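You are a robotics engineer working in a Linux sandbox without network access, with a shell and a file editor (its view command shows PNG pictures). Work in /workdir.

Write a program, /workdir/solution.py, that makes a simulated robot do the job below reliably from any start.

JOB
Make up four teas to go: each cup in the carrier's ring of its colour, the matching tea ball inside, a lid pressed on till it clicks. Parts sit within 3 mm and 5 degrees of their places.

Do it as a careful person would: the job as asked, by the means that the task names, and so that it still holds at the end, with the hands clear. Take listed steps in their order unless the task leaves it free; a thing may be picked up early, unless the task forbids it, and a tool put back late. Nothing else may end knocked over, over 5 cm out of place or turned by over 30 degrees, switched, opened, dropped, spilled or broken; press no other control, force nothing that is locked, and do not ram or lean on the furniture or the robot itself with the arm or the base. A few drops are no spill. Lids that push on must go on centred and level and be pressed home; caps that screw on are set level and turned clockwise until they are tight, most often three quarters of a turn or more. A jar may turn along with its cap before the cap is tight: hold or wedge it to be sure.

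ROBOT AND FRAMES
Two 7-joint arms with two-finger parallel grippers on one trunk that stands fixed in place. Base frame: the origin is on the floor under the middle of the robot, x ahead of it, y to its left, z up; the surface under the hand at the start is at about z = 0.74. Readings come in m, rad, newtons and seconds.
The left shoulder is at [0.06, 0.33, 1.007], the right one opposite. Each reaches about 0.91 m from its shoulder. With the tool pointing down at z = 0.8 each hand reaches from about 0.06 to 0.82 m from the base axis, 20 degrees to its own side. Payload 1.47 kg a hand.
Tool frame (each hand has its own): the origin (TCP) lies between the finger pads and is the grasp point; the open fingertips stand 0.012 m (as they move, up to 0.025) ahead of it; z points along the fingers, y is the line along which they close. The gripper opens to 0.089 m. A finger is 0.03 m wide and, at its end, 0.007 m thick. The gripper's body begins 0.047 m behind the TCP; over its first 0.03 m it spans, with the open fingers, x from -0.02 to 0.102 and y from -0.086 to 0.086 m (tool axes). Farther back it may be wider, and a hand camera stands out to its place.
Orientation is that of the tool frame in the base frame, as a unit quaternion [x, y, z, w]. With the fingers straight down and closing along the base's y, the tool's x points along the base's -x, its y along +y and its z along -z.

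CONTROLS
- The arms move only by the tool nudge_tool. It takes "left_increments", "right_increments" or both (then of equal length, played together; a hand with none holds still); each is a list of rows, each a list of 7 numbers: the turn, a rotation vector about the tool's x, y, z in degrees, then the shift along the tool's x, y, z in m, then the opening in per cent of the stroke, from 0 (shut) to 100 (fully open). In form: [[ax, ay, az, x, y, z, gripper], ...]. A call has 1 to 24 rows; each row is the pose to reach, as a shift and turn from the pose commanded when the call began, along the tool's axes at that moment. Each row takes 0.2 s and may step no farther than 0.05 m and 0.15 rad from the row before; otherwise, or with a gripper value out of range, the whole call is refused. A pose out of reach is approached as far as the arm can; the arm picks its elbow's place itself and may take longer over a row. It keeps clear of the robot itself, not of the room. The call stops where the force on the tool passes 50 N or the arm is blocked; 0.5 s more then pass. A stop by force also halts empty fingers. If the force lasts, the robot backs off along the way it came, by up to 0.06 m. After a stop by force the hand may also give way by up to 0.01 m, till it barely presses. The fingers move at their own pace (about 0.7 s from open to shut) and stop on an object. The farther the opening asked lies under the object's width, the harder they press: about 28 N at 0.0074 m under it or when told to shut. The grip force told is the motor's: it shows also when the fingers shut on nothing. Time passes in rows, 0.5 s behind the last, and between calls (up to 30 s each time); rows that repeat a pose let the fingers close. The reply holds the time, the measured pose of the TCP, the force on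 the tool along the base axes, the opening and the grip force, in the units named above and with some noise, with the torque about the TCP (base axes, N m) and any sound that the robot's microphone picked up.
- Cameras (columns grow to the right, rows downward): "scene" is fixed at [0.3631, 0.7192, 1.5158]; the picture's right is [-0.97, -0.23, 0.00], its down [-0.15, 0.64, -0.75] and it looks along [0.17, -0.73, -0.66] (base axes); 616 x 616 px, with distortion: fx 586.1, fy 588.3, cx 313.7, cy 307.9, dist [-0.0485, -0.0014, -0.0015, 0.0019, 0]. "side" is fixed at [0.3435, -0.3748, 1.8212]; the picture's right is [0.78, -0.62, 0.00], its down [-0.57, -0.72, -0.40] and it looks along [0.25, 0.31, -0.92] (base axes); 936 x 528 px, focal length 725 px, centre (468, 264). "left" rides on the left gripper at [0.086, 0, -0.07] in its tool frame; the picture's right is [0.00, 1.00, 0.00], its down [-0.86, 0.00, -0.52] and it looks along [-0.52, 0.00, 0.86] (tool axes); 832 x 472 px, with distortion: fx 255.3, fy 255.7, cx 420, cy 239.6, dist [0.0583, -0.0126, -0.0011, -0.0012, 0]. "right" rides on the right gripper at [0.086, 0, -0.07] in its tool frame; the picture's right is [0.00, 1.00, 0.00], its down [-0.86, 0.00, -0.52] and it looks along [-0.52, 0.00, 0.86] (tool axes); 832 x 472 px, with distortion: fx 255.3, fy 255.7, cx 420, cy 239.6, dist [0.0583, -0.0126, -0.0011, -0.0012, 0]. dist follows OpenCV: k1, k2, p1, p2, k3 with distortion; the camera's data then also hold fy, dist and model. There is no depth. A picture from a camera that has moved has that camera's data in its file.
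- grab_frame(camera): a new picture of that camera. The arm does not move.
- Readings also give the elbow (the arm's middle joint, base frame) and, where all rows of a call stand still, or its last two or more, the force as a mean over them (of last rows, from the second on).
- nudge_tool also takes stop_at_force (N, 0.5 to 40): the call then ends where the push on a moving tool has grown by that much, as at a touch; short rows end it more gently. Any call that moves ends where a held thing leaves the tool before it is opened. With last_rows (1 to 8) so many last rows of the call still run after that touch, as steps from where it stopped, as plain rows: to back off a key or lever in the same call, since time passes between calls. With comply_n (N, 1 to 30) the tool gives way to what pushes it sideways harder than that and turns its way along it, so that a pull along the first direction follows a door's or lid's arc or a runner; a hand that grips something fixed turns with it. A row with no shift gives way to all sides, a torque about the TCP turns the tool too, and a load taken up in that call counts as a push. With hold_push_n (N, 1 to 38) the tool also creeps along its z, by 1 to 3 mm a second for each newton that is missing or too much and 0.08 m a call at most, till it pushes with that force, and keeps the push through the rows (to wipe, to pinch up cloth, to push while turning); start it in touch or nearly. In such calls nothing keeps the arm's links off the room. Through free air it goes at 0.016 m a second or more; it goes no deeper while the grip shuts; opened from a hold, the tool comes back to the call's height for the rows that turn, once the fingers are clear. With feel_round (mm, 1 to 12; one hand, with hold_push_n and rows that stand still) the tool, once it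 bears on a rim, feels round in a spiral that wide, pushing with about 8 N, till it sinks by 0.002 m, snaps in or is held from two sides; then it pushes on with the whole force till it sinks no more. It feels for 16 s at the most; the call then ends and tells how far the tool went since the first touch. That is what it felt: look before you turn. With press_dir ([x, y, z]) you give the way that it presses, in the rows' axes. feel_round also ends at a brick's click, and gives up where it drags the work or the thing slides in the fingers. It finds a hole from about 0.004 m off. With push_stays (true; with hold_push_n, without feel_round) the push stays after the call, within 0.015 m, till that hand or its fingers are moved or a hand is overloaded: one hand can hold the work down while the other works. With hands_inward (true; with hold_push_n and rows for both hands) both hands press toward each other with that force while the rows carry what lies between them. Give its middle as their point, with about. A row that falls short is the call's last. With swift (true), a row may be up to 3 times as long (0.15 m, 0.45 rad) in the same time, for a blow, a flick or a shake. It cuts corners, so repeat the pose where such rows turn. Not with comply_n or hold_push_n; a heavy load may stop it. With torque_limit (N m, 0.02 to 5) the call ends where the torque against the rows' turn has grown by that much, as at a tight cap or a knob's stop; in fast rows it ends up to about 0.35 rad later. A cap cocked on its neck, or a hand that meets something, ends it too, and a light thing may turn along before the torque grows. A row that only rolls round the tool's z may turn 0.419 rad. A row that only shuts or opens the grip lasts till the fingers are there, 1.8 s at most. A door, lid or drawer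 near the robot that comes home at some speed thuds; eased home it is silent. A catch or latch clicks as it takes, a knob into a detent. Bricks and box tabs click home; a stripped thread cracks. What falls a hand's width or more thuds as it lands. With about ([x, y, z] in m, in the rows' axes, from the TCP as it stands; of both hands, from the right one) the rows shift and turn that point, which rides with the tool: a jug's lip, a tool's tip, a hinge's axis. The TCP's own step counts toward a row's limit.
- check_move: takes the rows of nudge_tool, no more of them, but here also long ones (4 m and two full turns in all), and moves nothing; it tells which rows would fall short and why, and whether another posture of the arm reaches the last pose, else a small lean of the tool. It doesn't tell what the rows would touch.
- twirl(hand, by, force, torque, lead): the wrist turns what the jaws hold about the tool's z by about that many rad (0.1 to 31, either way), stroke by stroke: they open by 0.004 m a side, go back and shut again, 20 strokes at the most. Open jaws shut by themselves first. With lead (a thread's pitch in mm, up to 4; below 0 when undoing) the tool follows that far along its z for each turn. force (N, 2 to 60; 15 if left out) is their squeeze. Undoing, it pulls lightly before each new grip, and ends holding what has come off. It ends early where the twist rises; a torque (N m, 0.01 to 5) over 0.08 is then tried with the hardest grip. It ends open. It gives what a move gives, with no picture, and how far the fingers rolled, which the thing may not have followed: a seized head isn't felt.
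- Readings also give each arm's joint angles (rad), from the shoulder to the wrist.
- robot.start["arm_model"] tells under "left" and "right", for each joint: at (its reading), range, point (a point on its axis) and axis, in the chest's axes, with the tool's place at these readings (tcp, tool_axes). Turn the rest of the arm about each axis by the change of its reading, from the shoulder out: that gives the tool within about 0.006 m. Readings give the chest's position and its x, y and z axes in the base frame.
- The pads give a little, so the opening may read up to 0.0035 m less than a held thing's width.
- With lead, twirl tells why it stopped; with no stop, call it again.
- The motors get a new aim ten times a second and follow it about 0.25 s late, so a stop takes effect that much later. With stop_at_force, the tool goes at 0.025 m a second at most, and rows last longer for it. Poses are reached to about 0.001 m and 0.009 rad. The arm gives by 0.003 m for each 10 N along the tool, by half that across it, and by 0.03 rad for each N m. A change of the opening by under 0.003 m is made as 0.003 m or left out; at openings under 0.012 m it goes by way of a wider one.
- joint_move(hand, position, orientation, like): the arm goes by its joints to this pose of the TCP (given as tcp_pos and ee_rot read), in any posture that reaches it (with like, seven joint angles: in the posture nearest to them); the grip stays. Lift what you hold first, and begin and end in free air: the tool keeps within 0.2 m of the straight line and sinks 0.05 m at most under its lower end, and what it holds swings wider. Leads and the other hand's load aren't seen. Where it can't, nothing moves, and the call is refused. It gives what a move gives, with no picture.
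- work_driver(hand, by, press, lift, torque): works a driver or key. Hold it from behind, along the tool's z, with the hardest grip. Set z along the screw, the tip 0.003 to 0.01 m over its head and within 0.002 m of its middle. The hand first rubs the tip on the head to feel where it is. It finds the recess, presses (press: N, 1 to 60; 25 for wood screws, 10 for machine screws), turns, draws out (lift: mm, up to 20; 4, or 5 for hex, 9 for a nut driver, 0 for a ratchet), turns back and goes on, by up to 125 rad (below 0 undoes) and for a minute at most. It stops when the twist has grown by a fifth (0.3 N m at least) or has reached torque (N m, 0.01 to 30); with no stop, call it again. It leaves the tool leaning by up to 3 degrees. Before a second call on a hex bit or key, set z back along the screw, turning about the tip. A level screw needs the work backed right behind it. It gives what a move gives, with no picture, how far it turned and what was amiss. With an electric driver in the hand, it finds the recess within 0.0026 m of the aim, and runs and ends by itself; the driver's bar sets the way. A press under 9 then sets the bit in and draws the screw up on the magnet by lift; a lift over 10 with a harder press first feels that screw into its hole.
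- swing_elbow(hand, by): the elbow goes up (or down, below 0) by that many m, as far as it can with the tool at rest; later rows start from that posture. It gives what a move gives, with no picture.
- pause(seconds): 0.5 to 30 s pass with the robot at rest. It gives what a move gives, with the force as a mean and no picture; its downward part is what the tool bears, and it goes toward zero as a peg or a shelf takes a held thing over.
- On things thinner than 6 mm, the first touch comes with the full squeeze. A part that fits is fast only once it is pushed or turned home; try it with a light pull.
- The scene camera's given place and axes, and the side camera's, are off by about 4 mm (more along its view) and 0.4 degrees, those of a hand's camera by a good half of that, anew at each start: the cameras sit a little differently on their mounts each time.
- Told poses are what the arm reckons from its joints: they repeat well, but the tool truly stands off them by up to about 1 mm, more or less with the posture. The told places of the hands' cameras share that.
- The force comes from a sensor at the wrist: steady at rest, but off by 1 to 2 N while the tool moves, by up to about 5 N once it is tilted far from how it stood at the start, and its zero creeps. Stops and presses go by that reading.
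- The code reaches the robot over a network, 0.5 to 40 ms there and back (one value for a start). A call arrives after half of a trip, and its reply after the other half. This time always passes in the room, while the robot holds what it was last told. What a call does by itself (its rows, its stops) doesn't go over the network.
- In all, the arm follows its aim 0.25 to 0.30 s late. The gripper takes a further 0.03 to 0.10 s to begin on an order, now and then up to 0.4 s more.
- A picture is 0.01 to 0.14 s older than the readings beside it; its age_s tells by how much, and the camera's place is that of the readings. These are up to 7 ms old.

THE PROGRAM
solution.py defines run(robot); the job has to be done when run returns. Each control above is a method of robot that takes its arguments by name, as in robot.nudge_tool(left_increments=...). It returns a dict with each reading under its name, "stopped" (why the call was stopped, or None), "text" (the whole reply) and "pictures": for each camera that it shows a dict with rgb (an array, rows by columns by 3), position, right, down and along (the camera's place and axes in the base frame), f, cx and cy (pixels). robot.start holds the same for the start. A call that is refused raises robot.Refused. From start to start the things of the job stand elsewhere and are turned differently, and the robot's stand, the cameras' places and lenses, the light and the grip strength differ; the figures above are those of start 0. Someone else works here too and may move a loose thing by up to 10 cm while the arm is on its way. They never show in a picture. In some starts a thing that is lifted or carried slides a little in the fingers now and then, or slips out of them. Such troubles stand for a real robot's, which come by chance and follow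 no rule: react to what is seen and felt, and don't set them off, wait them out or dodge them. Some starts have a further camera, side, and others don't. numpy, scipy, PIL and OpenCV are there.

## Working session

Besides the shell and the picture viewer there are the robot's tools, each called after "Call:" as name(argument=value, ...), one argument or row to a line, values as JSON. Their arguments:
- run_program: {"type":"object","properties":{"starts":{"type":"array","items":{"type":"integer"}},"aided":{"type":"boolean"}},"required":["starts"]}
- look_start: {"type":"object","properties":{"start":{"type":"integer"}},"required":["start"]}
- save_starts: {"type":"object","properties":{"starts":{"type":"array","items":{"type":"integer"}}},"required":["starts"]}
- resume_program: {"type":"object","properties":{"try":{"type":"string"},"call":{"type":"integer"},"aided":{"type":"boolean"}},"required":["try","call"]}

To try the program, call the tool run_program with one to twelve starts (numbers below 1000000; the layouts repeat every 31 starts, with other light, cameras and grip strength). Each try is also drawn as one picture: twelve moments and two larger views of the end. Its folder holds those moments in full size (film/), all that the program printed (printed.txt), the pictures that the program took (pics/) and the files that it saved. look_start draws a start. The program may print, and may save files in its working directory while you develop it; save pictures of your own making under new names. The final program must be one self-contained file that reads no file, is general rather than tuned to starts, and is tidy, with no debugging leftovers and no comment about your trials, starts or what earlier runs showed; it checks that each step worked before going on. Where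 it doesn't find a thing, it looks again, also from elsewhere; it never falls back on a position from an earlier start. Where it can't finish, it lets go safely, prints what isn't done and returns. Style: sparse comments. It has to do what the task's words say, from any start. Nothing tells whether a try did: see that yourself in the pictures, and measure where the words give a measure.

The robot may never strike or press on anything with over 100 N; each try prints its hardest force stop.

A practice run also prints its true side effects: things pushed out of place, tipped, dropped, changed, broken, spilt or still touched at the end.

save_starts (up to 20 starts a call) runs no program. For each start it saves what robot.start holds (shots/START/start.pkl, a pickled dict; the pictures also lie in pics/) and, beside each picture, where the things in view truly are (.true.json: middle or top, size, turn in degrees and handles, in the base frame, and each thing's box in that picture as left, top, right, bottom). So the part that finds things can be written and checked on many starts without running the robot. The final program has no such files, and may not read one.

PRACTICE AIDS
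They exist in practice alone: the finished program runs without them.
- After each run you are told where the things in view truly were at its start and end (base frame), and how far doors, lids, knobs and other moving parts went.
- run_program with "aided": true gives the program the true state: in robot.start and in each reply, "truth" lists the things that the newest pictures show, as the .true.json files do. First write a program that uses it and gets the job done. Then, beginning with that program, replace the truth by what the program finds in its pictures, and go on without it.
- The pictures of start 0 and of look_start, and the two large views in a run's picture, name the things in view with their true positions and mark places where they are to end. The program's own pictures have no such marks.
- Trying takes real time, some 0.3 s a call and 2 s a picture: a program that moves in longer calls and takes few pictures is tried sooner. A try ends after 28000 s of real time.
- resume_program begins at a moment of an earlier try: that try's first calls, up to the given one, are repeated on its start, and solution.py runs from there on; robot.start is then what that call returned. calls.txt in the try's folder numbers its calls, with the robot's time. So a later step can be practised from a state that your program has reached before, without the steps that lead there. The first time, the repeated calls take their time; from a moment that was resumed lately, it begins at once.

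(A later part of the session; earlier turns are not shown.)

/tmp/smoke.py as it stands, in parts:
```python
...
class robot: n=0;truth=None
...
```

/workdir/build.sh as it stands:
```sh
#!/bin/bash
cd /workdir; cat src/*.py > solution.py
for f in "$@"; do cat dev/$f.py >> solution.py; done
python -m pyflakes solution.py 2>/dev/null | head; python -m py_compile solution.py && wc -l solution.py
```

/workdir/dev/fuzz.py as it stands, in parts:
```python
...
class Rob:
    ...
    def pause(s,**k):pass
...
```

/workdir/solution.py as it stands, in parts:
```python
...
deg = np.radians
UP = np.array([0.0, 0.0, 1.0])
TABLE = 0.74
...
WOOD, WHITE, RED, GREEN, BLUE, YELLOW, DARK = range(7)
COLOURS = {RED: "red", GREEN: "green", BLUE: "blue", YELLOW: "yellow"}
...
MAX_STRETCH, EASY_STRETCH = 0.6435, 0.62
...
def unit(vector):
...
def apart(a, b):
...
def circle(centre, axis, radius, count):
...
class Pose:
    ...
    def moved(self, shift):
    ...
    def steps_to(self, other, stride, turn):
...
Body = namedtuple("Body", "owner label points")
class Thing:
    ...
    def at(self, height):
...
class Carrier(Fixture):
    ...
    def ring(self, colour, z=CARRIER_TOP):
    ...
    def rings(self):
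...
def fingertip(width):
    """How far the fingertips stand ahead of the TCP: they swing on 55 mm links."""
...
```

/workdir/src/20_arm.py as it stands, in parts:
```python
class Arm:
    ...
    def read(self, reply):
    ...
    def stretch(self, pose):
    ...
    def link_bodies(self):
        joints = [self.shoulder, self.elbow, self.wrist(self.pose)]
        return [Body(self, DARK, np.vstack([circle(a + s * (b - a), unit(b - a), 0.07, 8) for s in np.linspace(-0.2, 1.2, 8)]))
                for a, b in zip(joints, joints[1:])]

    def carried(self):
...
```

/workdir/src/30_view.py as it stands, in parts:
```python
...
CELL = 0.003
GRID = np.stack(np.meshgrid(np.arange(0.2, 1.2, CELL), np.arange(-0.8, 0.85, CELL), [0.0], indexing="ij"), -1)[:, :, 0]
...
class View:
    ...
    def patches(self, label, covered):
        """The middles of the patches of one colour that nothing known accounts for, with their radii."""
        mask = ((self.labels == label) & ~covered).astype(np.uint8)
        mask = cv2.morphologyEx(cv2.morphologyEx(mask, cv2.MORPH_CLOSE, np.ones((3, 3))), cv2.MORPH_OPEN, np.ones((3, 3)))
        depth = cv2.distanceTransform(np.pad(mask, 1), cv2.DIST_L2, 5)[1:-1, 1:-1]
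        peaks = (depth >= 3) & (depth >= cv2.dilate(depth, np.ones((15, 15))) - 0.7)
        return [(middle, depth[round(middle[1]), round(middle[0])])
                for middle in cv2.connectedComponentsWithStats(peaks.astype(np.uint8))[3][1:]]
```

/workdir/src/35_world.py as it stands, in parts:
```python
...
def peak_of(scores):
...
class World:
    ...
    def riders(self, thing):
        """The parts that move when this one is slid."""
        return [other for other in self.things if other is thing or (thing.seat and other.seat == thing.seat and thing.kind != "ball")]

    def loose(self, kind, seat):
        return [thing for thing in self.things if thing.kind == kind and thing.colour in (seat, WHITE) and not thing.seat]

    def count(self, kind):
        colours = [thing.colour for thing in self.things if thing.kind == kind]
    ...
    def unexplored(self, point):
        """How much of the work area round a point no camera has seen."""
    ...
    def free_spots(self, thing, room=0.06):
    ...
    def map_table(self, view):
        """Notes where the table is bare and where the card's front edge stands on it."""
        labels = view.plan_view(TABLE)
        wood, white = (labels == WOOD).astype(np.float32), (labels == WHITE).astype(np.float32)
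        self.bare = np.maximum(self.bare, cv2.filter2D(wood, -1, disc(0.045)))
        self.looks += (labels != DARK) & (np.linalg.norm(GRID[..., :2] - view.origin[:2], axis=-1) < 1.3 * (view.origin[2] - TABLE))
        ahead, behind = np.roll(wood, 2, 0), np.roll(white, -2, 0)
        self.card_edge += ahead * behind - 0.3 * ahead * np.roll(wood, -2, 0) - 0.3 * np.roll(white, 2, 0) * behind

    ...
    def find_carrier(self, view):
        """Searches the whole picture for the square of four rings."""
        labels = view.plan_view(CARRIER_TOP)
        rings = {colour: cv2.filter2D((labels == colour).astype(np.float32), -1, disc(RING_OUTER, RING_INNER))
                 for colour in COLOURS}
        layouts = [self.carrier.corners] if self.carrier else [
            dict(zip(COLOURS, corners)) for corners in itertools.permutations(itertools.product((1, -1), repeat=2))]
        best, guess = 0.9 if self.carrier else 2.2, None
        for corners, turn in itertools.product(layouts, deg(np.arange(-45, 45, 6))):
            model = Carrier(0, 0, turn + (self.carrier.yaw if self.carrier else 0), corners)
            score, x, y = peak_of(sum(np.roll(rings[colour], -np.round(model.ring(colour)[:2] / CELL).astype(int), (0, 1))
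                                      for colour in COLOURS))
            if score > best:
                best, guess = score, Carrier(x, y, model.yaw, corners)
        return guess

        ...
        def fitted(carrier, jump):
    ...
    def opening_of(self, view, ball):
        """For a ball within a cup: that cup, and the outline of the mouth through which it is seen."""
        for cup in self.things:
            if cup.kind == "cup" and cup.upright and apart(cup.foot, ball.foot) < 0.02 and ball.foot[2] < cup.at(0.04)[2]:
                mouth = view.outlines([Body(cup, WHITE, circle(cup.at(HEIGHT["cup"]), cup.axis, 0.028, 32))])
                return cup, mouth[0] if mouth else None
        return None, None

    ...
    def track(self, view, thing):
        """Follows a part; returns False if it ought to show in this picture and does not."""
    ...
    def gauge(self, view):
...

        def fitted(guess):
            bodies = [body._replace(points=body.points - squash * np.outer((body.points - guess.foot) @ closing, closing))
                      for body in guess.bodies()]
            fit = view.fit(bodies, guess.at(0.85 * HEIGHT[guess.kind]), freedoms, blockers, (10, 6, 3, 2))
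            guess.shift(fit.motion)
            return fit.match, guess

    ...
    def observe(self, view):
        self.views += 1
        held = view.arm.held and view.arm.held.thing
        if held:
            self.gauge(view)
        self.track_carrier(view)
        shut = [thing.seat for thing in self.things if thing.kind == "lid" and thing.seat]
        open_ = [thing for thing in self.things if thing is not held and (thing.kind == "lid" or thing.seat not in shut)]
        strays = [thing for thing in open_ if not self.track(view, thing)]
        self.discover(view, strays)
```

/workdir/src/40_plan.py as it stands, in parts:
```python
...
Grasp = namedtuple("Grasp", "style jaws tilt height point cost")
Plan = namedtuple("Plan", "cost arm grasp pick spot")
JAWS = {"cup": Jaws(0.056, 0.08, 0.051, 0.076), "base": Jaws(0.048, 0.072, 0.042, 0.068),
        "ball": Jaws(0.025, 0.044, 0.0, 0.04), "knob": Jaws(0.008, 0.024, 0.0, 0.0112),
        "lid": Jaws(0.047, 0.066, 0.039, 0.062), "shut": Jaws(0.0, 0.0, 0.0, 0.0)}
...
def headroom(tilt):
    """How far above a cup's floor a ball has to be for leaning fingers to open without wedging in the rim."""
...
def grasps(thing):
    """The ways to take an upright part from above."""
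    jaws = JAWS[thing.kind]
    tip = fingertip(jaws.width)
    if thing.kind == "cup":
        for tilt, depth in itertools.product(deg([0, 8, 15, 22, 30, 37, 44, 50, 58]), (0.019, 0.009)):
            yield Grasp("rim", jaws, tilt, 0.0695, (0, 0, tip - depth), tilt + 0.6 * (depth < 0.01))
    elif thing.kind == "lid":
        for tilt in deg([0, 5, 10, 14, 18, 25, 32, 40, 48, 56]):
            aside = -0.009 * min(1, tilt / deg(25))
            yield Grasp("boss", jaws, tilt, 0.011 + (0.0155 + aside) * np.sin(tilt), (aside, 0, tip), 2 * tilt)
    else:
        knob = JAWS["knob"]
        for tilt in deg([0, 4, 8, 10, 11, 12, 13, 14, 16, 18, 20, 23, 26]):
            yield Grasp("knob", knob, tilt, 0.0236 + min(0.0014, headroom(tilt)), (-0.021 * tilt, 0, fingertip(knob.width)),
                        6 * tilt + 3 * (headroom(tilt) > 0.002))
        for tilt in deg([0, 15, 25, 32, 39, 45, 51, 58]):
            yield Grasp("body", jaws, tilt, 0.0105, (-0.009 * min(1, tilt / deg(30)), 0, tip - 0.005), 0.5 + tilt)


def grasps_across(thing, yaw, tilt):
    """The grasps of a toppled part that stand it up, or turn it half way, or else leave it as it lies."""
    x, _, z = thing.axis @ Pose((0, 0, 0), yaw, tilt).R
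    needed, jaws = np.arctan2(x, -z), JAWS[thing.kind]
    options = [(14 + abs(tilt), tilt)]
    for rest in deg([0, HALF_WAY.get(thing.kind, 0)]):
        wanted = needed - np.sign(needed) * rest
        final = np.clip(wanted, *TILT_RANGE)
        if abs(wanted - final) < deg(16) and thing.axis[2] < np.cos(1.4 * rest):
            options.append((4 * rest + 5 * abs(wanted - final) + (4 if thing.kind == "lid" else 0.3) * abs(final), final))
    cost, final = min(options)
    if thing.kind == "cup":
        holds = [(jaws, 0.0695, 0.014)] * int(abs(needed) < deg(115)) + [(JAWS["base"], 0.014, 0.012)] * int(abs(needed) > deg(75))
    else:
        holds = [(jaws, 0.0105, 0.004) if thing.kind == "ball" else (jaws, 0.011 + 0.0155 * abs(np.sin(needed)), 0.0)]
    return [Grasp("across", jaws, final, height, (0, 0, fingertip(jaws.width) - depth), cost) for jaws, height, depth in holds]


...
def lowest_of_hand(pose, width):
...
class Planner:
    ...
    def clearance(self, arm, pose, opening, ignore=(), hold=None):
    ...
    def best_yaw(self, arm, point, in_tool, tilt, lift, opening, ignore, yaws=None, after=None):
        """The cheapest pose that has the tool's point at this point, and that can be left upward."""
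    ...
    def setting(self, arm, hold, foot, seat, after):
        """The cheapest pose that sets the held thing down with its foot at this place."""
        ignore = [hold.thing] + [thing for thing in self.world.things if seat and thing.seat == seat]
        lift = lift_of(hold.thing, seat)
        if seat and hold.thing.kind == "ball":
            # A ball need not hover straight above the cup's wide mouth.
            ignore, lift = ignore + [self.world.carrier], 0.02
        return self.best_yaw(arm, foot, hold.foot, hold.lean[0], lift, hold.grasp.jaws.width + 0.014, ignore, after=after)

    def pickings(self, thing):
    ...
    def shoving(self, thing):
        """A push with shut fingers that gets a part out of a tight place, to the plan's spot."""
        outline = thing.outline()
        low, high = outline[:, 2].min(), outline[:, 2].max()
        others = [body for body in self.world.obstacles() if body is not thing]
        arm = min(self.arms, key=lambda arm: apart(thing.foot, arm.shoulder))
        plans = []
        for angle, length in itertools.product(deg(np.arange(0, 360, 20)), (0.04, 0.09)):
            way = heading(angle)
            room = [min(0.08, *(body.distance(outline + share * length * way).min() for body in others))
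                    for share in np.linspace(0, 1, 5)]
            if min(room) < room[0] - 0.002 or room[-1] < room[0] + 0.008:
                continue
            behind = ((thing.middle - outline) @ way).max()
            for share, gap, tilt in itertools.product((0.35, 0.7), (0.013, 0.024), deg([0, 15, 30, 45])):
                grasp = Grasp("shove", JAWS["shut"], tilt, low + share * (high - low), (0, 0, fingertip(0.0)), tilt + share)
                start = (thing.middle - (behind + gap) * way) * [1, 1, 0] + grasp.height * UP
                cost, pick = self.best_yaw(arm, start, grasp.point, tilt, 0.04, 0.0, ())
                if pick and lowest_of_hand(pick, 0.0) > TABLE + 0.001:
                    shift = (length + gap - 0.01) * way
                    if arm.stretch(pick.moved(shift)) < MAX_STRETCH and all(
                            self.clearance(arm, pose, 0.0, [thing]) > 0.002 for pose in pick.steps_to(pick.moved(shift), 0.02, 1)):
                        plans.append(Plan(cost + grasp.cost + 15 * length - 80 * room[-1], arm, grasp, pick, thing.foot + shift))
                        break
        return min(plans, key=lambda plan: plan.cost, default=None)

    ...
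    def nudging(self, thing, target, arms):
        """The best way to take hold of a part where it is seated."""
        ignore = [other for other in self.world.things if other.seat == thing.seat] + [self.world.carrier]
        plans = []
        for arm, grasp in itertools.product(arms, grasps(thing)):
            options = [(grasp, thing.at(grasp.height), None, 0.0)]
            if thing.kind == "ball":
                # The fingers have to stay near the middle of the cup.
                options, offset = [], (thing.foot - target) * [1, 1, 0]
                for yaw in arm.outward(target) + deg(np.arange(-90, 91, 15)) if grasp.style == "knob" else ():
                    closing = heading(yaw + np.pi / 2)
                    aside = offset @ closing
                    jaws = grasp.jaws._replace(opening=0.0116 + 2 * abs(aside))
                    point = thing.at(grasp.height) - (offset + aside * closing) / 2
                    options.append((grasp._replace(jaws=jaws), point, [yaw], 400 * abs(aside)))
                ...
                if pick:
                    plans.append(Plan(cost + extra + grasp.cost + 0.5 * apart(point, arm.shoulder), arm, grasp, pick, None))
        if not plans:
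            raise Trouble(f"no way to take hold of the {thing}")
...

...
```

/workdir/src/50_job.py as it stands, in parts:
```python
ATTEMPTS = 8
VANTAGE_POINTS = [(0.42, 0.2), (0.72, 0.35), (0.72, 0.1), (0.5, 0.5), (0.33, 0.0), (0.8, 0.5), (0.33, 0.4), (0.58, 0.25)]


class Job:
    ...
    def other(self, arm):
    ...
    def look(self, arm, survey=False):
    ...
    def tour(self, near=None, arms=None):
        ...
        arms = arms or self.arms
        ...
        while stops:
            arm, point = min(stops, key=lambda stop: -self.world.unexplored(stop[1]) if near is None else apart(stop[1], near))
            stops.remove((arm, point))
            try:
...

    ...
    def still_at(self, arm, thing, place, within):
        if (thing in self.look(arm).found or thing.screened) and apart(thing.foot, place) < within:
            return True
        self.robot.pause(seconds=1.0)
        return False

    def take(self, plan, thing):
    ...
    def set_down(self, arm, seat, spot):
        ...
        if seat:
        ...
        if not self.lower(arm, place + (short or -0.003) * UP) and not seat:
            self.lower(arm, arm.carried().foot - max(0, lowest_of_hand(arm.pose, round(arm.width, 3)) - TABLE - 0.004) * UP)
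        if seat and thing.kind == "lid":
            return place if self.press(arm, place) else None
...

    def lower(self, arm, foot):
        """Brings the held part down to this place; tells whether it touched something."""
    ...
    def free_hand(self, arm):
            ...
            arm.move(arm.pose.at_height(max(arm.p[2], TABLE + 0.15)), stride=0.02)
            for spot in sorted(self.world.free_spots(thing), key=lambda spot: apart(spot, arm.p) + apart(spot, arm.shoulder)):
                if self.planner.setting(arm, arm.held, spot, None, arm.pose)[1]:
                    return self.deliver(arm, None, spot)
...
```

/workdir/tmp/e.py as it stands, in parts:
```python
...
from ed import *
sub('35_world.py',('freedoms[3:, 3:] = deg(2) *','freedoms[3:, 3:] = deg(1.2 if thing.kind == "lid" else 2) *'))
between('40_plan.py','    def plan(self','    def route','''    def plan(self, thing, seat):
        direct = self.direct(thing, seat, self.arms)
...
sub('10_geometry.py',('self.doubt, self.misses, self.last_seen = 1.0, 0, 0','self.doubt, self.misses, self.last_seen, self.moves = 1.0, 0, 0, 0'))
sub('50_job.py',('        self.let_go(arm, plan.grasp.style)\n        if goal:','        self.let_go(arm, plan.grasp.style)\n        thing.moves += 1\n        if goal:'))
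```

```bash
cd /workdir && cp -r src tmp/src_before_tidy && cat dev/ed.py && python - <<'EOF'
import sys
sys.path.insert(0,'dev')
import re
def sub(f,a,b):
    p='src/'+f; s=open(p).read()
    assert s.count(a)==1,(f,a,s.count(a))
    open(p,'w').write(s.replace(a,b))

sub('20_arm.py','''        return [Body(self, DARK, np.vstack([circle(a + s * (b - a), unit(b - a), 0.07, 8) for s in np.linspace(-0.2, 1.2, 8)]))
                for a, b in zip(joints, joints[1:])]
''','''        shares = np.linspace(-0.2, 1.2, 8)
        return [Body(self, DARK, np.vstack([circle(a + s * (b - a), unit(b - a), 0.07, 8) for s in shares]))
                for a, b in zip(joints, joints[1:])]
''')
sub('30_view.py','''        mask = cv2.morphologyEx(cv2.morphologyEx(mask, cv2.MORPH_CLOSE, np.ones((3, 3))), cv2.MORPH_OPEN, np.ones((3, 3)))
''','''        for operation in (cv2.MORPH_CLOSE, cv2.MORPH_OPEN):
            mask = cv2.morphologyEx(mask, operation, np.ones((3, 3)))
''')
sub('35_world.py','''        return [other for other in self.things if other is thing or (thing.seat and other.seat == thing.seat and thing.kind != "ball")]
''','''        if not thing.seat or thing.kind == "ball":
            return [thing]
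        return [other for other in self.things if other.seat == thing.seat]
''')
sub('35_world.py','''        return [thing for thing in self.things if thing.kind == kind and thing.colour in (seat, WHITE) and not thing.seat]
''','''        return [thing for thing in self.things
                if thing.kind == kind and thing.colour in (seat, WHITE) and not thing.seat]
''')
sub('35_world.py','''        self.looks += (labels != DARK) & (np.linalg.norm(GRID[..., :2] - view.origin[:2], axis=-1) < 1.3 * (view.origin[2] - TABLE))
''','''        below = np.linalg.norm(GRID[..., :2] - view.origin[:2], axis=-1) < 1.3 * (view.origin[2] - TABLE)
        self.looks += (labels != DARK) & below
''')
sub('35_world.py','''            score, x, y = peak_of(sum(np.roll(rings[colour], -np.round(model.ring(colour)[:2] / CELL).astype(int), (0, 1))
                                      for colour in COLOURS))
''','''            cells = {colour: np.round(model.ring(colour)[:2] / CELL).astype(int) for colour in COLOURS}
            score, x, y = peak_of(sum(np.roll(rings[colour], -cells[colour], (0, 1)) for colour in COLOURS))
''')
sub('35_world.py','''            if cup.kind == "cup" and cup.upright and apart(cup.foot, ball.foot) < 0.02 and ball.foot[2] < cup.at(0.04)[2]:
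''','''            within = apart(cup.foot, ball.foot) < 0.02 and ball.foot[2] < cup.at(0.04)[2]
            if cup.kind == "cup" and cup.upright and within:
''')
sub('35_world.py','''        def fitted(guess):
            bodies = [body._replace(points=body.points - squash * np.outer((body.points - guess.foot) @ closing, closing))
                      for body in guess.bodies()]
''','''        def fitted(guess):
            dent = squash * np.outer(closing, closing)
            bodies = [body._replace(points=body.points - (body.points - guess.foot) @ dent) for body in guess.bodies()]
''')
sub('35_world.py','''        open_ = [thing for thing in self.things if thing is not held and (thing.kind == "lid" or thing.seat not in shut)]
        strays = [thing for thing in open_ if not self.track(view, thing)]
''','''        open_ = [thing for thing in self.things if thing.kind == "lid" or thing.seat not in shut]
        strays = [thing for thing in open_ if thing is not held and not self.track(view, thing)]
''')
sub('40_plan.py','''            yield Grasp("knob", knob, tilt, 0.0236 + min(0.0014, headroom(tilt)), (-0.021 * tilt, 0, fingertip(knob.width)),
                        6 * tilt + 3 * (headroom(tilt) > 0.002))
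''','''            yield Grasp("knob", knob, tilt, 0.0236 + min(0.0014, headroom(tilt)),
                        (-0.021 * tilt, 0, fingertip(knob.width)), 6 * tilt + 3 * (headroom(tilt) > 0.002))
''')
sub('40_plan.py','''            options.append((4 * rest + 5 * abs(wanted - final) + (4 if thing.kind == "lid" else 0.3) * abs(final), final))
    cost, final = min(options)
    if thing.kind == "cup":
        holds = [(jaws, 0.0695, 0.014)] * int(abs(needed) < deg(115)) + [(JAWS["base"], 0.014, 0.012)] * int(abs(needed) > deg(75))
    else:
        holds = [(jaws, 0.0105, 0.004) if thing.kind == "ball" else (jaws, 0.011 + 0.0155 * abs(np.sin(needed)), 0.0)]
    return [Grasp("across", jaws, final, height, (0, 0, fingertip(jaws.width) - depth), cost) for jaws, height, depth in holds]
''','''            leaning = (4 if thing.kind == "lid" else 0.3) * abs(final)
            options.append((4 * rest + 5 * abs(wanted - final) + leaning, final))
    cost, final = min(options)
    if thing.kind == "cup":
        holds = [(jaws, 0.0695, 0.014)] if abs(needed) < deg(115) else []
        holds += [(JAWS["base"], 0.014, 0.012)] if abs(needed) > deg(75) else []
    else:
        holds = [(jaws, 0.0105, 0.004) if thing.kind == "ball" else (jaws, 0.011 + 0.0155 * abs(np.sin(needed)), 0.0)]
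    return [Grasp("across", jaws, final, height, (0, 0, fingertip(jaws.width) - depth), cost)
            for jaws, height, depth in holds]
''')
sub('40_plan.py','''        return self.best_yaw(arm, foot, hold.foot, hold.lean[0], lift, hold.grasp.jaws.width + 0.014, ignore, after=after)
''','''        opening = hold.grasp.jaws.width + 0.014
        return self.best_yaw(arm, foot, hold.foot, hold.lean[0], lift, opening, ignore, after=after)
''')
sub('40_plan.py','''                grasp = Grasp("shove", JAWS["shut"], tilt, low + share * (high - low), (0, 0, fingertip(0.0)), tilt + share)
                start = (thing.middle - (behind + gap) * way) * [1, 1, 0] + grasp.height * UP
                cost, pick = self.best_yaw(arm, start, grasp.point, tilt, 0.04, 0.0, ())
                if pick and lowest_of_hand(pick, 0.0) > TABLE + 0.001:
                    shift = (length + gap - 0.01) * way
                    if arm.stretch(pick.moved(shift)) < MAX_STRETCH and all(
                            self.clearance(arm, pose, 0.0, [thing]) > 0.002 for pose in pick.steps_to(pick.moved(shift), 0.02, 1)):
                        plans.append(Plan(cost + grasp.cost + 15 * length - 80 * room[-1], arm, grasp, pick, thing.foot + shift))
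                        break
''','''                height, shift = low + share * (high - low), (length + gap - 0.01) * way
                grasp = Grasp("shove", JAWS["shut"], tilt, height, (0, 0, fingertip(0.0)), tilt + share)
                start = (thing.middle - (behind + gap) * way) * [1, 1, 0] + height * UP
                cost, pick = self.best_yaw(arm, start, grasp.point, tilt, 0.04, 0.0, ())
                if not pick or lowest_of_hand(pick, 0.0) <= TABLE + 0.001:
                    continue
                stroke = pick.steps_to(pick.moved(shift), 0.02, 1)
                if arm.stretch(stroke[-1]) < MAX_STRETCH and all(
                        self.clearance(arm, pose, 0.0, [thing]) > 0.002 for pose in stroke):
                    cost += grasp.cost + 15 * length - 80 * room[-1]
                    plans.append(Plan(cost, arm, grasp, pick, thing.foot + shift))
                    break
''')
sub('40_plan.py','''                    plans.append(Plan(cost + extra + grasp.cost + 0.5 * apart(point, arm.shoulder), arm, grasp, pick, None))
''','''                    cost += extra + grasp.cost + 0.5 * apart(point, arm.shoulder)
                    plans.append(Plan(cost, arm, grasp, pick, None))
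''')
sub('50_job.py','''VANTAGE_POINTS = [(0.42, 0.2), (0.72, 0.35), (0.72, 0.1), (0.5, 0.5), (0.33, 0.0), (0.8, 0.5), (0.33, 0.4), (0.58, 0.25)]
''','''VANTAGE_POINTS = [(0.42, 0.2), (0.72, 0.35), (0.72, 0.1), (0.5, 0.5),
                  (0.33, 0.0), (0.8, 0.5), (0.33, 0.4), (0.58, 0.25)]
''')
sub('50_job.py','''            arm, point = min(stops, key=lambda stop: -self.world.unexplored(stop[1]) if near is None else apart(stop[1], near))
''','''            if near is None:
                arm, point = max(stops, key=lambda stop: self.world.unexplored(stop[1]))
            else:
                arm, point = min(stops, key=lambda stop: apart(stop[1], near))
''')
sub('50_job.py','''            self.lower(arm, arm.carried().foot - max(0, lowest_of_hand(arm.pose, round(arm.width, 3)) - TABLE - 0.004) * UP)
''','''            room = lowest_of_hand(arm.pose, round(arm.width, 3)) - TABLE - 0.004
            self.lower(arm, arm.carried().foot - max(0, room) * UP)
''')
sub('50_job.py','''            for spot in sorted(self.world.free_spots(thing), key=lambda spot: apart(spot, arm.p) + apart(spot, arm.shoulder)):
''','''            spots = self.world.free_spots(thing)
            for spot in sorted(spots, key=lambda spot: apart(spot, arm.p) + apart(spot, arm.shoulder)):
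''')
sub('50_job.py','''        if (thing in self.look(arm).found or thing.screened) and apart(thing.foot, place) < within:
            return True
        self.robot.pause(seconds=1.0)
        return False
''','''        return (thing in self.look(arm).found or thing.screened) and apart(thing.foot, place) < within
''')
EOF
./build.sh; awk 'length > 120 {print FILENAME": "FNR": "length}' solution.py; python -m pycodestyle --max-line-length=120 solution.py 2>&1 | head; python - <<'EOF'
import ast,re
s=open('/workdir/solution.py').read()
t=ast.parse(s)
names=set()
for n in ast.walk(t):
    if isinstance(n,(ast.FunctionDef,ast.ClassDef)): names.add(n.name)
for n in t.body:
    if isinstance(n,ast.Assign):
        for x in ast.walk(n.targets[0]):
            if isinstance(x,ast.Name): names.add(x.id)
for n in ast.walk(t):
    if isinstance(n,ast.Attribute) and isinstance(n.ctx,ast.Store): names.add(n.attr)
for n in sorted(names):
    if len(re.findall(r'\b'+n+r'\b',s))<2: print('unused',n)
L=s.split('\n')
for i,l in enumerate(L):
    if re.match(r'(class |def |@)',l) and i>2 and not L[i-1].startswith('@') and not(L[i-1]=='' and L[i-2]=='' and L[i-3]!=''): print('blank',i+1,l)
print(sum(l.strip().startswith('#') for l in L),'comments',sum('"""' in l for l in L),'docstrings')
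EOF
```

```text
def sub(f,*pairs):
    f='/workdir/src/'+f if '/' not in f else f;s=open(f).read()
    for a,b in pairs:
        assert s.count(a)==1,(s.count(a),a)
        s=s.replace(a,b)
    open(f,'w').write(s)
def between(f,a,b,new):
    f='/workdir/src/'+f if '/' not in f else f;s=open(f).read();i=s.index(a);j=s.index(b,i+1) if b else len(s)
    open(f,'w').write(s[:i]+new+s[j:])
1769 solution.py
python3.13: No module named pycodestyle
unused __str__
blank 272 class Arm:
11 comments 76 docstrings
```

```bash
cd /workdir && sed -i '1i\\' src/20_arm.py && head -4 src/20_arm.py | cat -A | head -4 && ./build.sh && timeout 400 python dev/fuzz.py 0 20 2>&1 | tail -8; ./build.sh hook
```

```text
$
$
class Arm:$
    """One arm: its readings, its reach and its moves."""$
1770 solution.py
12 OK 28 gap 0.108  strain 0.00   [] 3s
13 OK 29 gap 0.051  strain 0.00   [] 5s
14 OK 29 gap 0.025  strain 0.00   [] 5s
15 OK 29 gap 0.125  strain 0.00   [] 7s
16 OK 29 gap 0.026  strain 0.00   [] 5s
17 OK 28 gap 0.043  strain 0.00   [] 3s
18 OK 28 gap 0.109  strain 0.00   [] 4s
19 OK 29 gap 0.022  strain 0.07   [] 4s
1853 solution.py
```

Call:
run_program(
  starts=[257,258,260,261,262,263,264,265,266,267,279,280],
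)

```text
start 257: the program ran to its end; ended at 464 s after 313 calls; force stops 0; side effects: none; picture: runs/035_start257/film.png
truly, at the start (base frame, m): red cup middle [0.457, -0.308, 0.776], turned 70.0 degrees; red tea ball middle [0.468, 0.178, 0.754], turned -145.0 degrees; yellow cup middle [0.394, 0.035, 0.776], turned 153.0 degrees; yellow tea ball middle [0.343, -0.041, 0.754], turned 84.0 degrees; green cup middle [0.732, -0.112, 0.776], turned -73.0 degrees; green tea ball middle [0.551, 0.258, 0.754], turned -128.0 degrees; blue cup middle [0.569, 0.339, 0.776], turned -167.0 degrees; blue tea ball middle [0.598, -0.172, 0.754], turned 104.0 degrees; cup lid middle [0.642, 0.463, 0.751], turned 172.0 degrees; cup lid middle [0.701, -0.246, 0.751], turned -62.0 degrees; cup lid middle [0.352, 0.225, 0.751], turned 173.0 degrees; cup lid middle [0.431, -0.109, 0.751], turned -113.0 degrees; cup carrier middle [0.605, 0.05, 0.758], turned -90.0 degrees
truly, at the end (base frame, m): red cup middle [0.653, 0.099, 0.78], turned 88.0 degrees; red tea ball middle [0.654, 0.099, 0.763], turned -145.0 degrees; yellow cup middle [0.654, 0.001, 0.78], turned 150.0 degrees; yellow tea ball middle [0.655, 0.001, 0.763], turned 81.0 degrees; green cup middle [0.558, 0.098, 0.78], turned -66.0 degrees; green tea ball middle [0.558, 0.097, 0.763], turned -129.0 degrees; blue cup middle [0.557, 0.003, 0.78], turned 157.0 degrees; blue tea ball middle [0.559, 0.004, 0.763], turned 106.0 degrees; cup lid middle [0.558, 0.098, 0.821], turned 164.0 degrees; cup lid middle [0.557, 0.003, 0.821], turned -47.0 degrees; cup lid middle [0.654, 0.001, 0.821], turned 163.0 degrees; cup lid middle [0.653, 0.099, 0.821], turned -99.0 degrees
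yellow lid: the lid slipped out

start 258: the program ran to its end; ended at 440 s after 293 calls; force stops 0; side effects: none; picture: runs/035_start258/film.png
truly, at the start (base frame, m): red cup middle [0.525, -0.255, 0.776], turned 75.0 degrees; red tea ball middle [0.329, 0.392, 0.754], turned -154.0 degrees; yellow cup middle [0.59, 0.268, 0.776], turned 177.0 degrees; yellow tea ball middle [0.76, -0.142, 0.754], turned -151.0 degrees; green cup middle [0.632, -0.369, 0.776], turned 150.0 degrees; green tea ball middle [0.441, 0.077, 0.754], turned 92.0 degrees; blue cup middle [0.466, 0.218, 0.776], turned -87.0 degrees; blue tea ball middle [0.839, -0.304, 0.754], turned -13.0 degrees; cup lid middle [0.479, 0.32, 0.751], turned -11.0 degrees; cup lid middle [0.317, -0.219, 0.751], turned -78.0 degrees; cup lid middle [0.865, 0.301, 0.751], turned -161.0 degrees; cup lid middle [0.61, -0.14, 0.751], turned 164.0 degrees; cup carrier middle [0.605, 0.05, 0.758], turned -90.0 degrees
truly, at the end (base frame, m): red cup middle [0.653, 0.099, 0.78], turned 78.0 degrees; red tea ball middle [0.654, 0.099, 0.763], turned -157.0 degrees; yellow cup middle [0.653, 0.002, 0.78], turned 155.0 degrees; yellow tea ball middle [0.652, 0.003, 0.763], turned -151.0 degrees; green cup middle [0.558, 0.097, 0.78], turned 163.0 degrees; green tea ball middle [0.558, 0.097, 0.763], turned 100.0 degrees; blue cup middle [0.558, 0.002, 0.78], turned -104.0 degrees; blue tea ball middle [0.558, 0.002, 0.763], turned -12.0 degrees; cup lid middle [0.653, 0.002, 0.821], turned -23.0 degrees; cup lid middle [0.558, 0.002, 0.821], turned -82.0 degrees; cup lid middle [0.558, 0.097, 0.821], turned -166.0 degrees; cup lid middle [0.653, 0.099, 0.821], turned 169.0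 degrees

start 260: the program ran to its end; ended at 419 s after 288 calls; force stops 0; side effects: none; picture: runs/035_start260/film.png
truly, at the start (base frame, m): red cup middle [0.509, -0.167, 0.776], turned -162.0 degrees; red tea ball middle [0.432, 0.282, 0.754], turned 97.0 degrees; yellow cup middle [0.699, 0.202, 0.776], turned 46.0 degrees; yellow tea ball middle [0.474, -0.427, 0.754], turned -9.0 degrees; green cup middle [0.411, -0.323, 0.776], turned -65.0 degrees; green tea ball middle [0.65, 0.367, 0.754], turned 91.0 degrees; blue cup middle [0.344, 0.131, 0.776], turned -6.0 degrees; blue tea ball middle [0.567, -0.332, 0.754], turned -85.0 degrees; cup lid middle [0.419, 0.01, 0.751], turned -146.0 degrees; cup lid middle [0.665, -0.217, 0.751], turned 154.0 degrees; cup lid middle [0.576, 0.221, 0.751], turned 18.0 degrees; cup lid middle [0.814, -0.239, 0.751], turned -104.0 degrees; cup carrier middle [0.605, 0.0, 0.758], turned -90.0 degrees
truly, at the end (base frame, m): red cup middle [0.653, 0.048, 0.78], turned -154.0 degrees; red tea ball middle [0.653, 0.048, 0.763], turned 95.0 degrees; yellow cup middle [0.654, -0.048, 0.78], turned 9.0 degrees; yellow tea ball middle [0.654, -0.047, 0.763], turned -1.0 degrees; green cup middle [0.558, 0.047, 0.78], turned -59.0 degrees; green tea ball middle [0.559, 0.047, 0.763], turned 87.0 degrees; blue cup middle [0.558, -0.049, 0.78], turned -8.0 degrees; blue tea ball middle [0.558, -0.05, 0.763], turned -86.0 degrees; cup lid middle [0.558, 0.047, 0.821], turned -149.0 degrees; cup lid middle [0.654, -0.048, 0.821], turned 153.0 degrees; cup lid middle [0.653, 0.048, 0.821], turned 17.0 degrees; cup lid middle [0.558, -0.049, 0.821], turned -101.0 degrees

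start 261: the program ran to its end; ended at 387 s after 269 calls; force stops 0; side effects: none; picture: runs/035_start261/film.png
truly, at the start (base frame, m): red cup middle [0.469, -0.208, 0.776], turned 45.0 degrees; red tea ball middle [0.621, 0.309, 0.754], turned -102.0 degrees; yellow cup middle [0.477, 0.283, 0.776], turned -26.0 degrees; yellow tea ball middle [0.569, -0.073, 0.754], turned 151.0 degrees; green cup middle [0.666, -0.236, 0.776], turned -59.0 degrees; green tea ball middle [0.457, 0.479, 0.754], turned 14.0 degrees; blue cup middle [0.612, 0.431, 0.776], turned 89.0 degrees; blue tea ball middle [0.581, -0.209, 0.754], turned 132.0 degrees; cup lid middle [0.332, 0.26, 0.751], turned 87.0 degrees; cup lid middle [0.427, 0.095, 0.751], turned 86.0 degrees; cup lid middle [0.858, 0.368, 0.751], turned 148.0 degrees; cup lid middle [0.714, -0.059, 0.751], turned 169.0 degrees; cup carrier middle [0.605, 0.1, 0.758], turned -90.0 degrees
truly, at the end (base frame, m): red cup middle [0.653, 0.147, 0.78], turned 51.0 degrees; red tea ball middle [0.654, 0.148, 0.763], turned -103.0 degrees; yellow cup middle [0.653, 0.051, 0.78], turned -60.0 degrees; yellow tea ball middle [0.653, 0.051, 0.763], turned 149.0 degrees; green cup middle [0.558, 0.147, 0.78], turned -54.0 degrees; green tea ball middle [0.558, 0.148, 0.763], turned 3.0 degrees; blue cup middle [0.559, 0.051, 0.78], turned 80.0 degrees; blue tea ball middle [0.559, 0.051, 0.763], turned 140.0 degrees; cup lid middle [0.558, 0.147, 0.821], turned 80.0 degrees; cup lid middle [0.653, 0.051, 0.821], turned 93.0 degrees; cup lid middle [0.559, 0.051, 0.821], turned 141.0 degrees; cup lid middle [0.653, 0.147, 0.821], turned 170.0 degrees

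start 262: the program ran to its end; ended at 390 s after 282 calls; force stops 0; side effects: none; picture: runs/035_start262/film.png
truly, at the start (base frame, m): red cup middle [0.453, -0.043, 0.776], turned 174.0 degrees; red tea ball middle [0.523, 0.255, 0.754], turned -76.0 degrees; yellow cup middle [0.683, 0.273, 0.776], turned 114.0 degrees; yellow tea ball middle [0.605, -0.216, 0.754], turned 173.0 degrees; green cup middle [0.57, -0.417, 0.776], turned -76.0 degrees; green tea ball middle [0.593, 0.254, 0.754], turned -1.0 degrees; blue cup middle [0.383, 0.075, 0.776], turned 27.0 degrees; blue tea ball middle [0.601, -0.309, 0.754], turned 157.0 degrees; cup lid middle [0.699, 0.385, 0.751], turned 79.0 degrees; cup lid middle [0.581, -0.13, 0.751], turned 81.0 degrees; cup lid middle [0.615, 0.505, 0.751], turned 86.0 degrees; cup lid middle [0.752, -0.316, 0.751], turned 179.0 degrees; cup carrier middle [0.605, 0.05, 0.758], turned -90.0 degrees
truly, at the end (base frame, m): red cup middle [0.654, 0.099, 0.78], turned -179.0 degrees; red tea ball middle [0.654, 0.099, 0.763], turned -74.0 degrees; yellow cup middle [0.653, 0.003, 0.78], turned 120.0 degrees; yellow tea ball middle [0.653, 0.003, 0.763], turned 175.0 degrees; green cup middle [0.557, 0.098, 0.78], turned -58.0 degrees; green tea ball middle [0.558, 0.098, 0.763], turned -5.0 degrees; blue cup middle [0.559, 0.001, 0.78], turned 32.0 degrees; blue tea ball middle [0.56, 0.001, 0.763], turned 159.0 degrees; cup lid middle [0.557, 0.098, 0.821], turned 80.0 degrees; cup lid middle [0.654, 0.099, 0.821], turned 87.0 degrees; cup lid middle [0.559, 0.001, 0.821], turned 65.0 degrees; cup lid middle [0.653, 0.003, 0.821], turned -168.0 degrees

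start 263: the program ran to its end; ended at 401 s after 284 calls; force stops 0; side effects: none; picture: runs/035_start263/film.png
truly, at the start (base frame, m): red cup middle [0.547, -0.209, 0.776], turned 31.0 degrees; red tea ball middle [0.367, 0.143, 0.754], turned 18.0 degrees; yellow cup middle [0.376, 0.064, 0.776], turned -112.0 degrees; yellow tea ball middle [0.554, -0.288, 0.754], turned 99.0 degrees; green cup middle [0.401, -0.037, 0.776], turned 118.0 degrees; green tea ball middle [0.47, 0.241, 0.754], turned -156.0 degrees; blue cup middle [0.76, 0.042, 0.776], turned -16.0 degrees; blue tea ball middle [0.423, -0.455, 0.754], turned -168.0 degrees; cup lid middle [0.467, 0.125, 0.751], turned 179.0 degrees; cup lid middle [0.59, -0.443, 0.751], turned -85.0 degrees; cup lid middle [0.685, 0.253, 0.751], turned 9.0 degrees; cup lid middle [0.743, -0.239, 0.751], turned -76.0 degrees; cup carrier middle [0.605, -0.05, 0.758], turned -90.0 degrees
truly, at the end (base frame, m): red cup middle [0.653, -0.003, 0.78], turned 22.0 degrees; red tea ball middle [0.653, -0.003, 0.763], turned 16.0 degrees; yellow cup middle [0.653, -0.098, 0.78], turned -111.0 degrees; yellow tea ball middle [0.654, -0.098, 0.763], turned 101.0 degrees; green cup middle [0.556, -0.002, 0.78], turned 110.0 degrees; blue cup middle [0.558, -0.098, 0.78], turned -34.0 degrees; blue tea ball middle [0.558, -0.098, 0.763], turned -154.0 degrees; cup lid middle [0.653, -0.003, 0.821], turned 177.0 degrees; cup lid middle [0.558, -0.098, 0.821], turned -78.0 degrees; cup lid middle [0.556, -0.002, 0.821], turned -3.0 degrees; cup lid middle [0.653, -0.098, 0.821], turned -77.0 degrees

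start 264: the program ran to its end; ended at 441 s after 296 calls; force stops 0; side effects: none; picture: runs/035_start264/film.png
truly, at the start (base frame, m): red cup middle [0.683, -0.238, 0.776], turned 76.0 degrees; red tea ball middle [0.728, 0.235, 0.754], turned -122.0 degrees; yellow cup middle [0.932, 0.261, 0.776], turned 121.0 degrees; yellow tea ball middle [0.764, -0.156, 0.754], turned -91.0 degrees; green cup middle [0.804, -0.024, 0.776], turned -86.0 degrees; green tea ball middle [0.709, 0.172, 0.754], turned -58.0 degrees; blue cup middle [0.383, 0.065, 0.776], turned -2.0 degrees; blue tea ball middle [0.482, -0.177, 0.754], turned 4.0 degrees; cup lid middle [0.609, 0.268, 0.751], turned -84.0 degrees; cup lid middle [0.382, -0.166, 0.751], turned -43.0 degrees; cup lid middle [0.551, 0.41, 0.751], turned 36.0 degrees; cup lid middle [0.726, -0.375, 0.751], turned 151.0 degrees; cup carrier middle [0.655, 0.0, 0.758], turned -90.0 degrees
truly, at the end (base frame, m): red cup middle [0.702, 0.048, 0.78], turned 80.0 degrees; red tea ball middle [0.703, 0.048, 0.763], turned -123.0 degrees; yellow cup middle [0.704, -0.047, 0.78], turned 83.0 degrees; yellow tea ball middle [0.704, -0.047, 0.763], turned -103.0 degrees; green cup middle [0.607, 0.049, 0.78], turned -86.0 degrees; green tea ball middle [0.608, 0.049, 0.763], turned -58.0 degrees; blue cup middle [0.608, -0.047, 0.78], turned 3.0 degrees; blue tea ball middle [0.608, -0.047, 0.763], turned 9.0 degrees; cup lid middle [0.702, 0.048, 0.821], turned -86.0 degrees; cup lid middle [0.607, 0.049, 0.821], turned -36.0 degrees; cup lid middle [0.608, -0.047, 0.821], turned 22.0 degrees; cup lid middle [0.704, -0.047, 0.821], turned 163.0 degrees

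start 265: the program ran to its end; ended at 431 s after 297 calls; force stops 0; side effects: none; picture: runs/035_start265/film.png
truly, at the start (base frame, m): red cup middle [0.794, -0.358, 0.776], turned 102.0 degrees; red tea ball middle [0.554, 0.082, 0.754], turned 130.0 degrees; yellow cup middle [0.578, 0.25, 0.776], turned -156.0 degrees; yellow tea ball middle [0.44, -0.159, 0.754], turned 29.0 degrees; green cup middle [0.607, -0.275, 0.776], turned -143.0 degrees; green tea ball middle [0.417, 0.02, 0.754], turned -22.0 degrees; blue cup middle [0.726, 0.139, 0.776], turned 68.0 degrees; blue tea ball middle [0.743, -0.165, 0.754], turned -46.0 degrees; cup lid middle [0.384, 0.161, 0.751], turned -179.0 degrees; cup lid middle [0.56, -0.389, 0.751], turned 40.0 degrees; cup lid middle [0.859, 0.269, 0.751], turned 118.0 degrees; cup lid middle [0.452, -0.302, 0.751], turned 179.0 degrees; cup carrier middle [0.605, -0.05, 0.758], turned -90.0 degrees
truly, at the end (base frame, m): red cup middle [0.654, -0.004, 0.78], turned 104.0 degrees; red tea ball middle [0.655, -0.004, 0.763], turned 123.0 degrees; yellow cup middle [0.653, -0.1, 0.78], turned 177.0 degrees; yellow tea ball middle [0.654, -0.1, 0.763], turned 26.0 degrees; green cup middle [0.558, -0.002, 0.78], turned -126.0 degrees; green tea ball middle [0.558, -0.002, 0.763], turned -14.0 degrees; blue cup middle [0.557, -0.099, 0.78], turned 44.0 degrees; blue tea ball middle [0.558, -0.097, 0.763], turned -50.0 degrees; cup lid middle [0.654, -0.004, 0.821], turned 179.0 degrees; cup lid middle [0.558, -0.002, 0.821], turned 50.0 degrees; cup lid middle [0.557, -0.099, 0.821], turned 105.0 degrees; cup lid middle [0.653, -0.1, 0.821], turned -179.0 degrees

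start 266: the program ran to its end; ended at 401 s after 276 calls; force stops 0; side effects: none; picture: runs/035_start266/film.png
truly, at the start (base frame, m): red cup middle [0.598, -0.125, 0.776], turned 65.0 degrees; red tea ball middle [0.627, 0.243, 0.754], turned 54.0 degrees; yellow cup middle [0.408, 0.34, 0.776], turned 22.0 degrees; yellow tea ball middle [0.705, -0.135, 0.754], turned 175.0 degrees; green cup middle [0.728, -0.316, 0.776], turned 42.0 degrees; green tea ball middle [0.555, 0.187, 0.754], turned -69.0 degrees; blue cup middle [0.409, 0.183, 0.776], turned 127.0 degrees; blue tea ball middle [0.443, -0.065, 0.754], turned -149.0 degrees; cup lid middle [0.556, 0.387, 0.751], turned -16.0 degrees; cup lid middle [0.549, -0.231, 0.751], turned -88.0 degrees; cup lid middle [0.729, 0.369, 0.751], turned 57.0 degrees; cup lid middle [0.617, -0.361, 0.751], turned -168.0 degrees; cup carrier middle [0.605, 0.05, 0.758], turned -90.0 degrees
truly, at the end (base frame, m): red cup middle [0.654, 0.098, 0.78], turned 69.0 degrees; red tea ball middle [0.654, 0.097, 0.763], turned 57.0 degrees; yellow cup middle [0.653, 0.003, 0.78], turned 20.0 degrees; yellow tea ball middle [0.653, 0.003, 0.763], turned 173.0 degrees; green cup middle [0.558, 0.099, 0.78], turned 51.0 degrees; blue cup middle [0.558, 0.003, 0.78], turned 117.0 degrees; blue tea ball middle [0.558, 0.004, 0.763], turned -151.0 degrees; cup lid middle [0.558, 0.099, 0.821], turned -19.0 degrees; cup lid middle [0.653, 0.003, 0.821], turned -85.0 degrees; cup lid middle [0.654, 0.098, 0.821], turned 47.0 degrees; cup lid middle [0.558, 0.003, 0.821], turned -161.0 degrees

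start 267: the program ran to its end; ended at 440 s after 291 calls; force stops 0; side effects: none; picture: runs/035_start267/film.png
truly, at the start (base frame, m): red cup middle [0.405, 0.063, 0.776], turned -46.0 degrees; red tea ball middle [0.511, 0.148, 0.754], turned 18.0 degrees; yellow cup middle [0.7, 0.225, 0.776], turned 18.0 degrees; yellow tea ball middle [0.758, -0.111, 0.754], turned -139.0 degrees; green cup middle [0.643, -0.249, 0.776], turned 83.0 degrees; green tea ball middle [0.679, 0.318, 0.754], turned -119.0 degrees; blue cup middle [0.53, 0.248, 0.776], turned 19.0 degrees; blue tea ball middle [0.563, -0.341, 0.754], turned 71.0 degrees; cup lid middle [0.346, 0.284, 0.751], turned 131.0 degrees; cup lid middle [0.357, -0.103, 0.751], turned -73.0 degrees; cup lid middle [0.681, 0.427, 0.751], turned 22.0 degrees; cup lid middle [0.37, -0.285, 0.751], turned 140.0 degrees; cup carrier middle [0.605, 0.0, 0.758], turned -90.0 degrees
truly, at the end (base frame, m): red cup middle [0.653, 0.048, 0.78], turned -49.0 degrees; red tea ball middle [0.653, 0.047, 0.763], turned 15.0 degrees; yellow cup middle [0.653, -0.047, 0.78], turned 19.0 degrees; yellow tea ball middle [0.653, -0.047, 0.763], turned -145.0 degrees; green cup middle [0.558, 0.048, 0.78], turned 97.0 degrees; green tea ball middle [0.559, 0.047, 0.763], turned -131.0 degrees; blue cup middle [0.557, -0.049, 0.78], turned -8.0 degrees; blue tea ball middle [0.558, -0.048, 0.763], turned 71.0 degrees; cup lid middle [0.558, 0.048, 0.821], turned 126.0 degrees; cup lid middle [0.653, 0.048, 0.821], turned -73.0 degrees; cup lid middle [0.557, -0.049, 0.821], turned 5.0 degrees; cup lid middle [0.653, -0.047, 0.821], turned 144.0 degrees
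yellow cup: the yellow cup slipped out

start 279: the program ran to its end; ended at 477 s after 328 calls; force stops 0; side effects: none; picture: runs/035_start279/film.png
truly, at the start (base frame, m): red cup middle [0.669, -0.268, 0.776], turned -21.0 degrees; red tea ball middle [0.44, 0.237, 0.754], turned -98.0 degrees; yellow cup middle [0.478, -0.023, 0.776], turned -119.0 degrees; yellow tea ball middle [0.81, -0.438, 0.754], turned 157.0 degrees; green cup middle [0.833, -0.097, 0.776], turned -167.0 degrees; green tea ball middle [0.355, 0.208, 0.754], turned 143.0 degrees; blue cup middle [0.449, 0.141, 0.776], turned -112.0 degrees; blue tea ball middle [0.415, -0.172, 0.754], turned -81.0 degrees; cup lid middle [0.754, 0.339, 0.751], turned 12.0 degrees; cup lid middle [0.54, -0.338, 0.751], turned -71.0 degrees; cup lid middle [0.562, 0.111, 0.751], turned -91.0 degrees; cup lid middle [0.663, -0.392, 0.751], turned -99.0 degrees; cup carrier middle [0.655, -0.05, 0.758], turned -90.0 degrees
truly, at the end (base frame, m): red cup middle [0.702, -0.003, 0.78], turned -20.0 degrees; red tea ball middle [0.702, -0.003, 0.763], turned -101.0 degrees; yellow cup middle [0.702, -0.097, 0.78], turned -124.0 degrees; yellow tea ball middle [0.702, -0.098, 0.763], turned 163.0 degrees; green cup middle [0.605, -0.002, 0.78], turned -165.0 degrees; green tea ball middle [0.606, -0.002, 0.763], turned 133.0 degrees; blue cup middle [0.606, -0.098, 0.78], turned -117.0 degrees; blue tea ball middle [0.608, -0.097, 0.763], turned -79.0 degrees; cup lid middle [0.605, -0.002, 0.821], turned 10.0 degrees; cup lid middle [0.702, -0.097, 0.821], turned -65.0 degrees; cup lid middle [0.702, -0.003, 0.821], turned -94.0 degrees; cup lid middle [0.606, -0.098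, 0.821], turned -89.0 degrees
blue lid: the lid slipped out

start 280: the program ran to its end; ended at 449 s after 304 calls; force stops 0; side effects: none; picture: runs/035_start280/film.png
truly, at the start (base frame, m): red cup middle [0.406, -0.098, 0.776], turned 79.0 degrees; red tea ball middle [0.644, 0.164, 0.754], turned -23.0 degrees; yellow cup middle [0.742, 0.27, 0.776], turned 56.0 degrees; yellow tea ball middle [0.772, -0.244, 0.754], turned 59.0 degrees; green cup middle [0.512, -0.282, 0.776], turned -4.0 degrees; green tea ball middle [0.802, 0.045, 0.754], turned -40.0 degrees; blue cup middle [0.446, 0.023, 0.776], turned 164.0 degrees; blue tea ball middle [0.699, -0.342, 0.754], turned 75.0 degrees; cup lid middle [0.757, 0.171, 0.751], turned -96.0 degrees; cup lid middle [0.623, -0.432, 0.751], turned -119.0 degrees; cup lid middle [0.485, 0.198, 0.751], turned 56.0 degrees; cup lid middle [0.822, -0.093, 0.751], turned -76.0 degrees; cup carrier middle [0.655, 0.0, 0.758], turned -90.0 degrees
truly, at the end (base frame, m): red cup middle [0.703, 0.048, 0.78], turned 91.0 degrees; red tea ball middle [0.704, 0.047, 0.763], turned -31.0 degrees; yellow cup middle [0.704, -0.048, 0.78], turned 24.0 degrees; yellow tea ball middle [0.705, -0.048, 0.763], turned 61.0 degrees; green cup middle [0.608, 0.048, 0.78], turned 10.0 degrees; green tea ball middle [0.608, 0.047, 0.763], turned -32.0 degrees; blue cup middle [0.608, -0.047, 0.78], turned 167.0 degrees; blue tea ball middle [0.608, -0.047, 0.763], turned 88.0 degrees; cup lid middle [0.703, 0.048, 0.821], turned -91.0 degrees; cup lid middle [0.608, -0.047, 0.821], turned -112.0 degrees; cup lid middle [0.608, 0.048, 0.821], turned 61.0 degrees; cup lid middle [0.704, -0.048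, 0.821], turned -76.0 degrees
```

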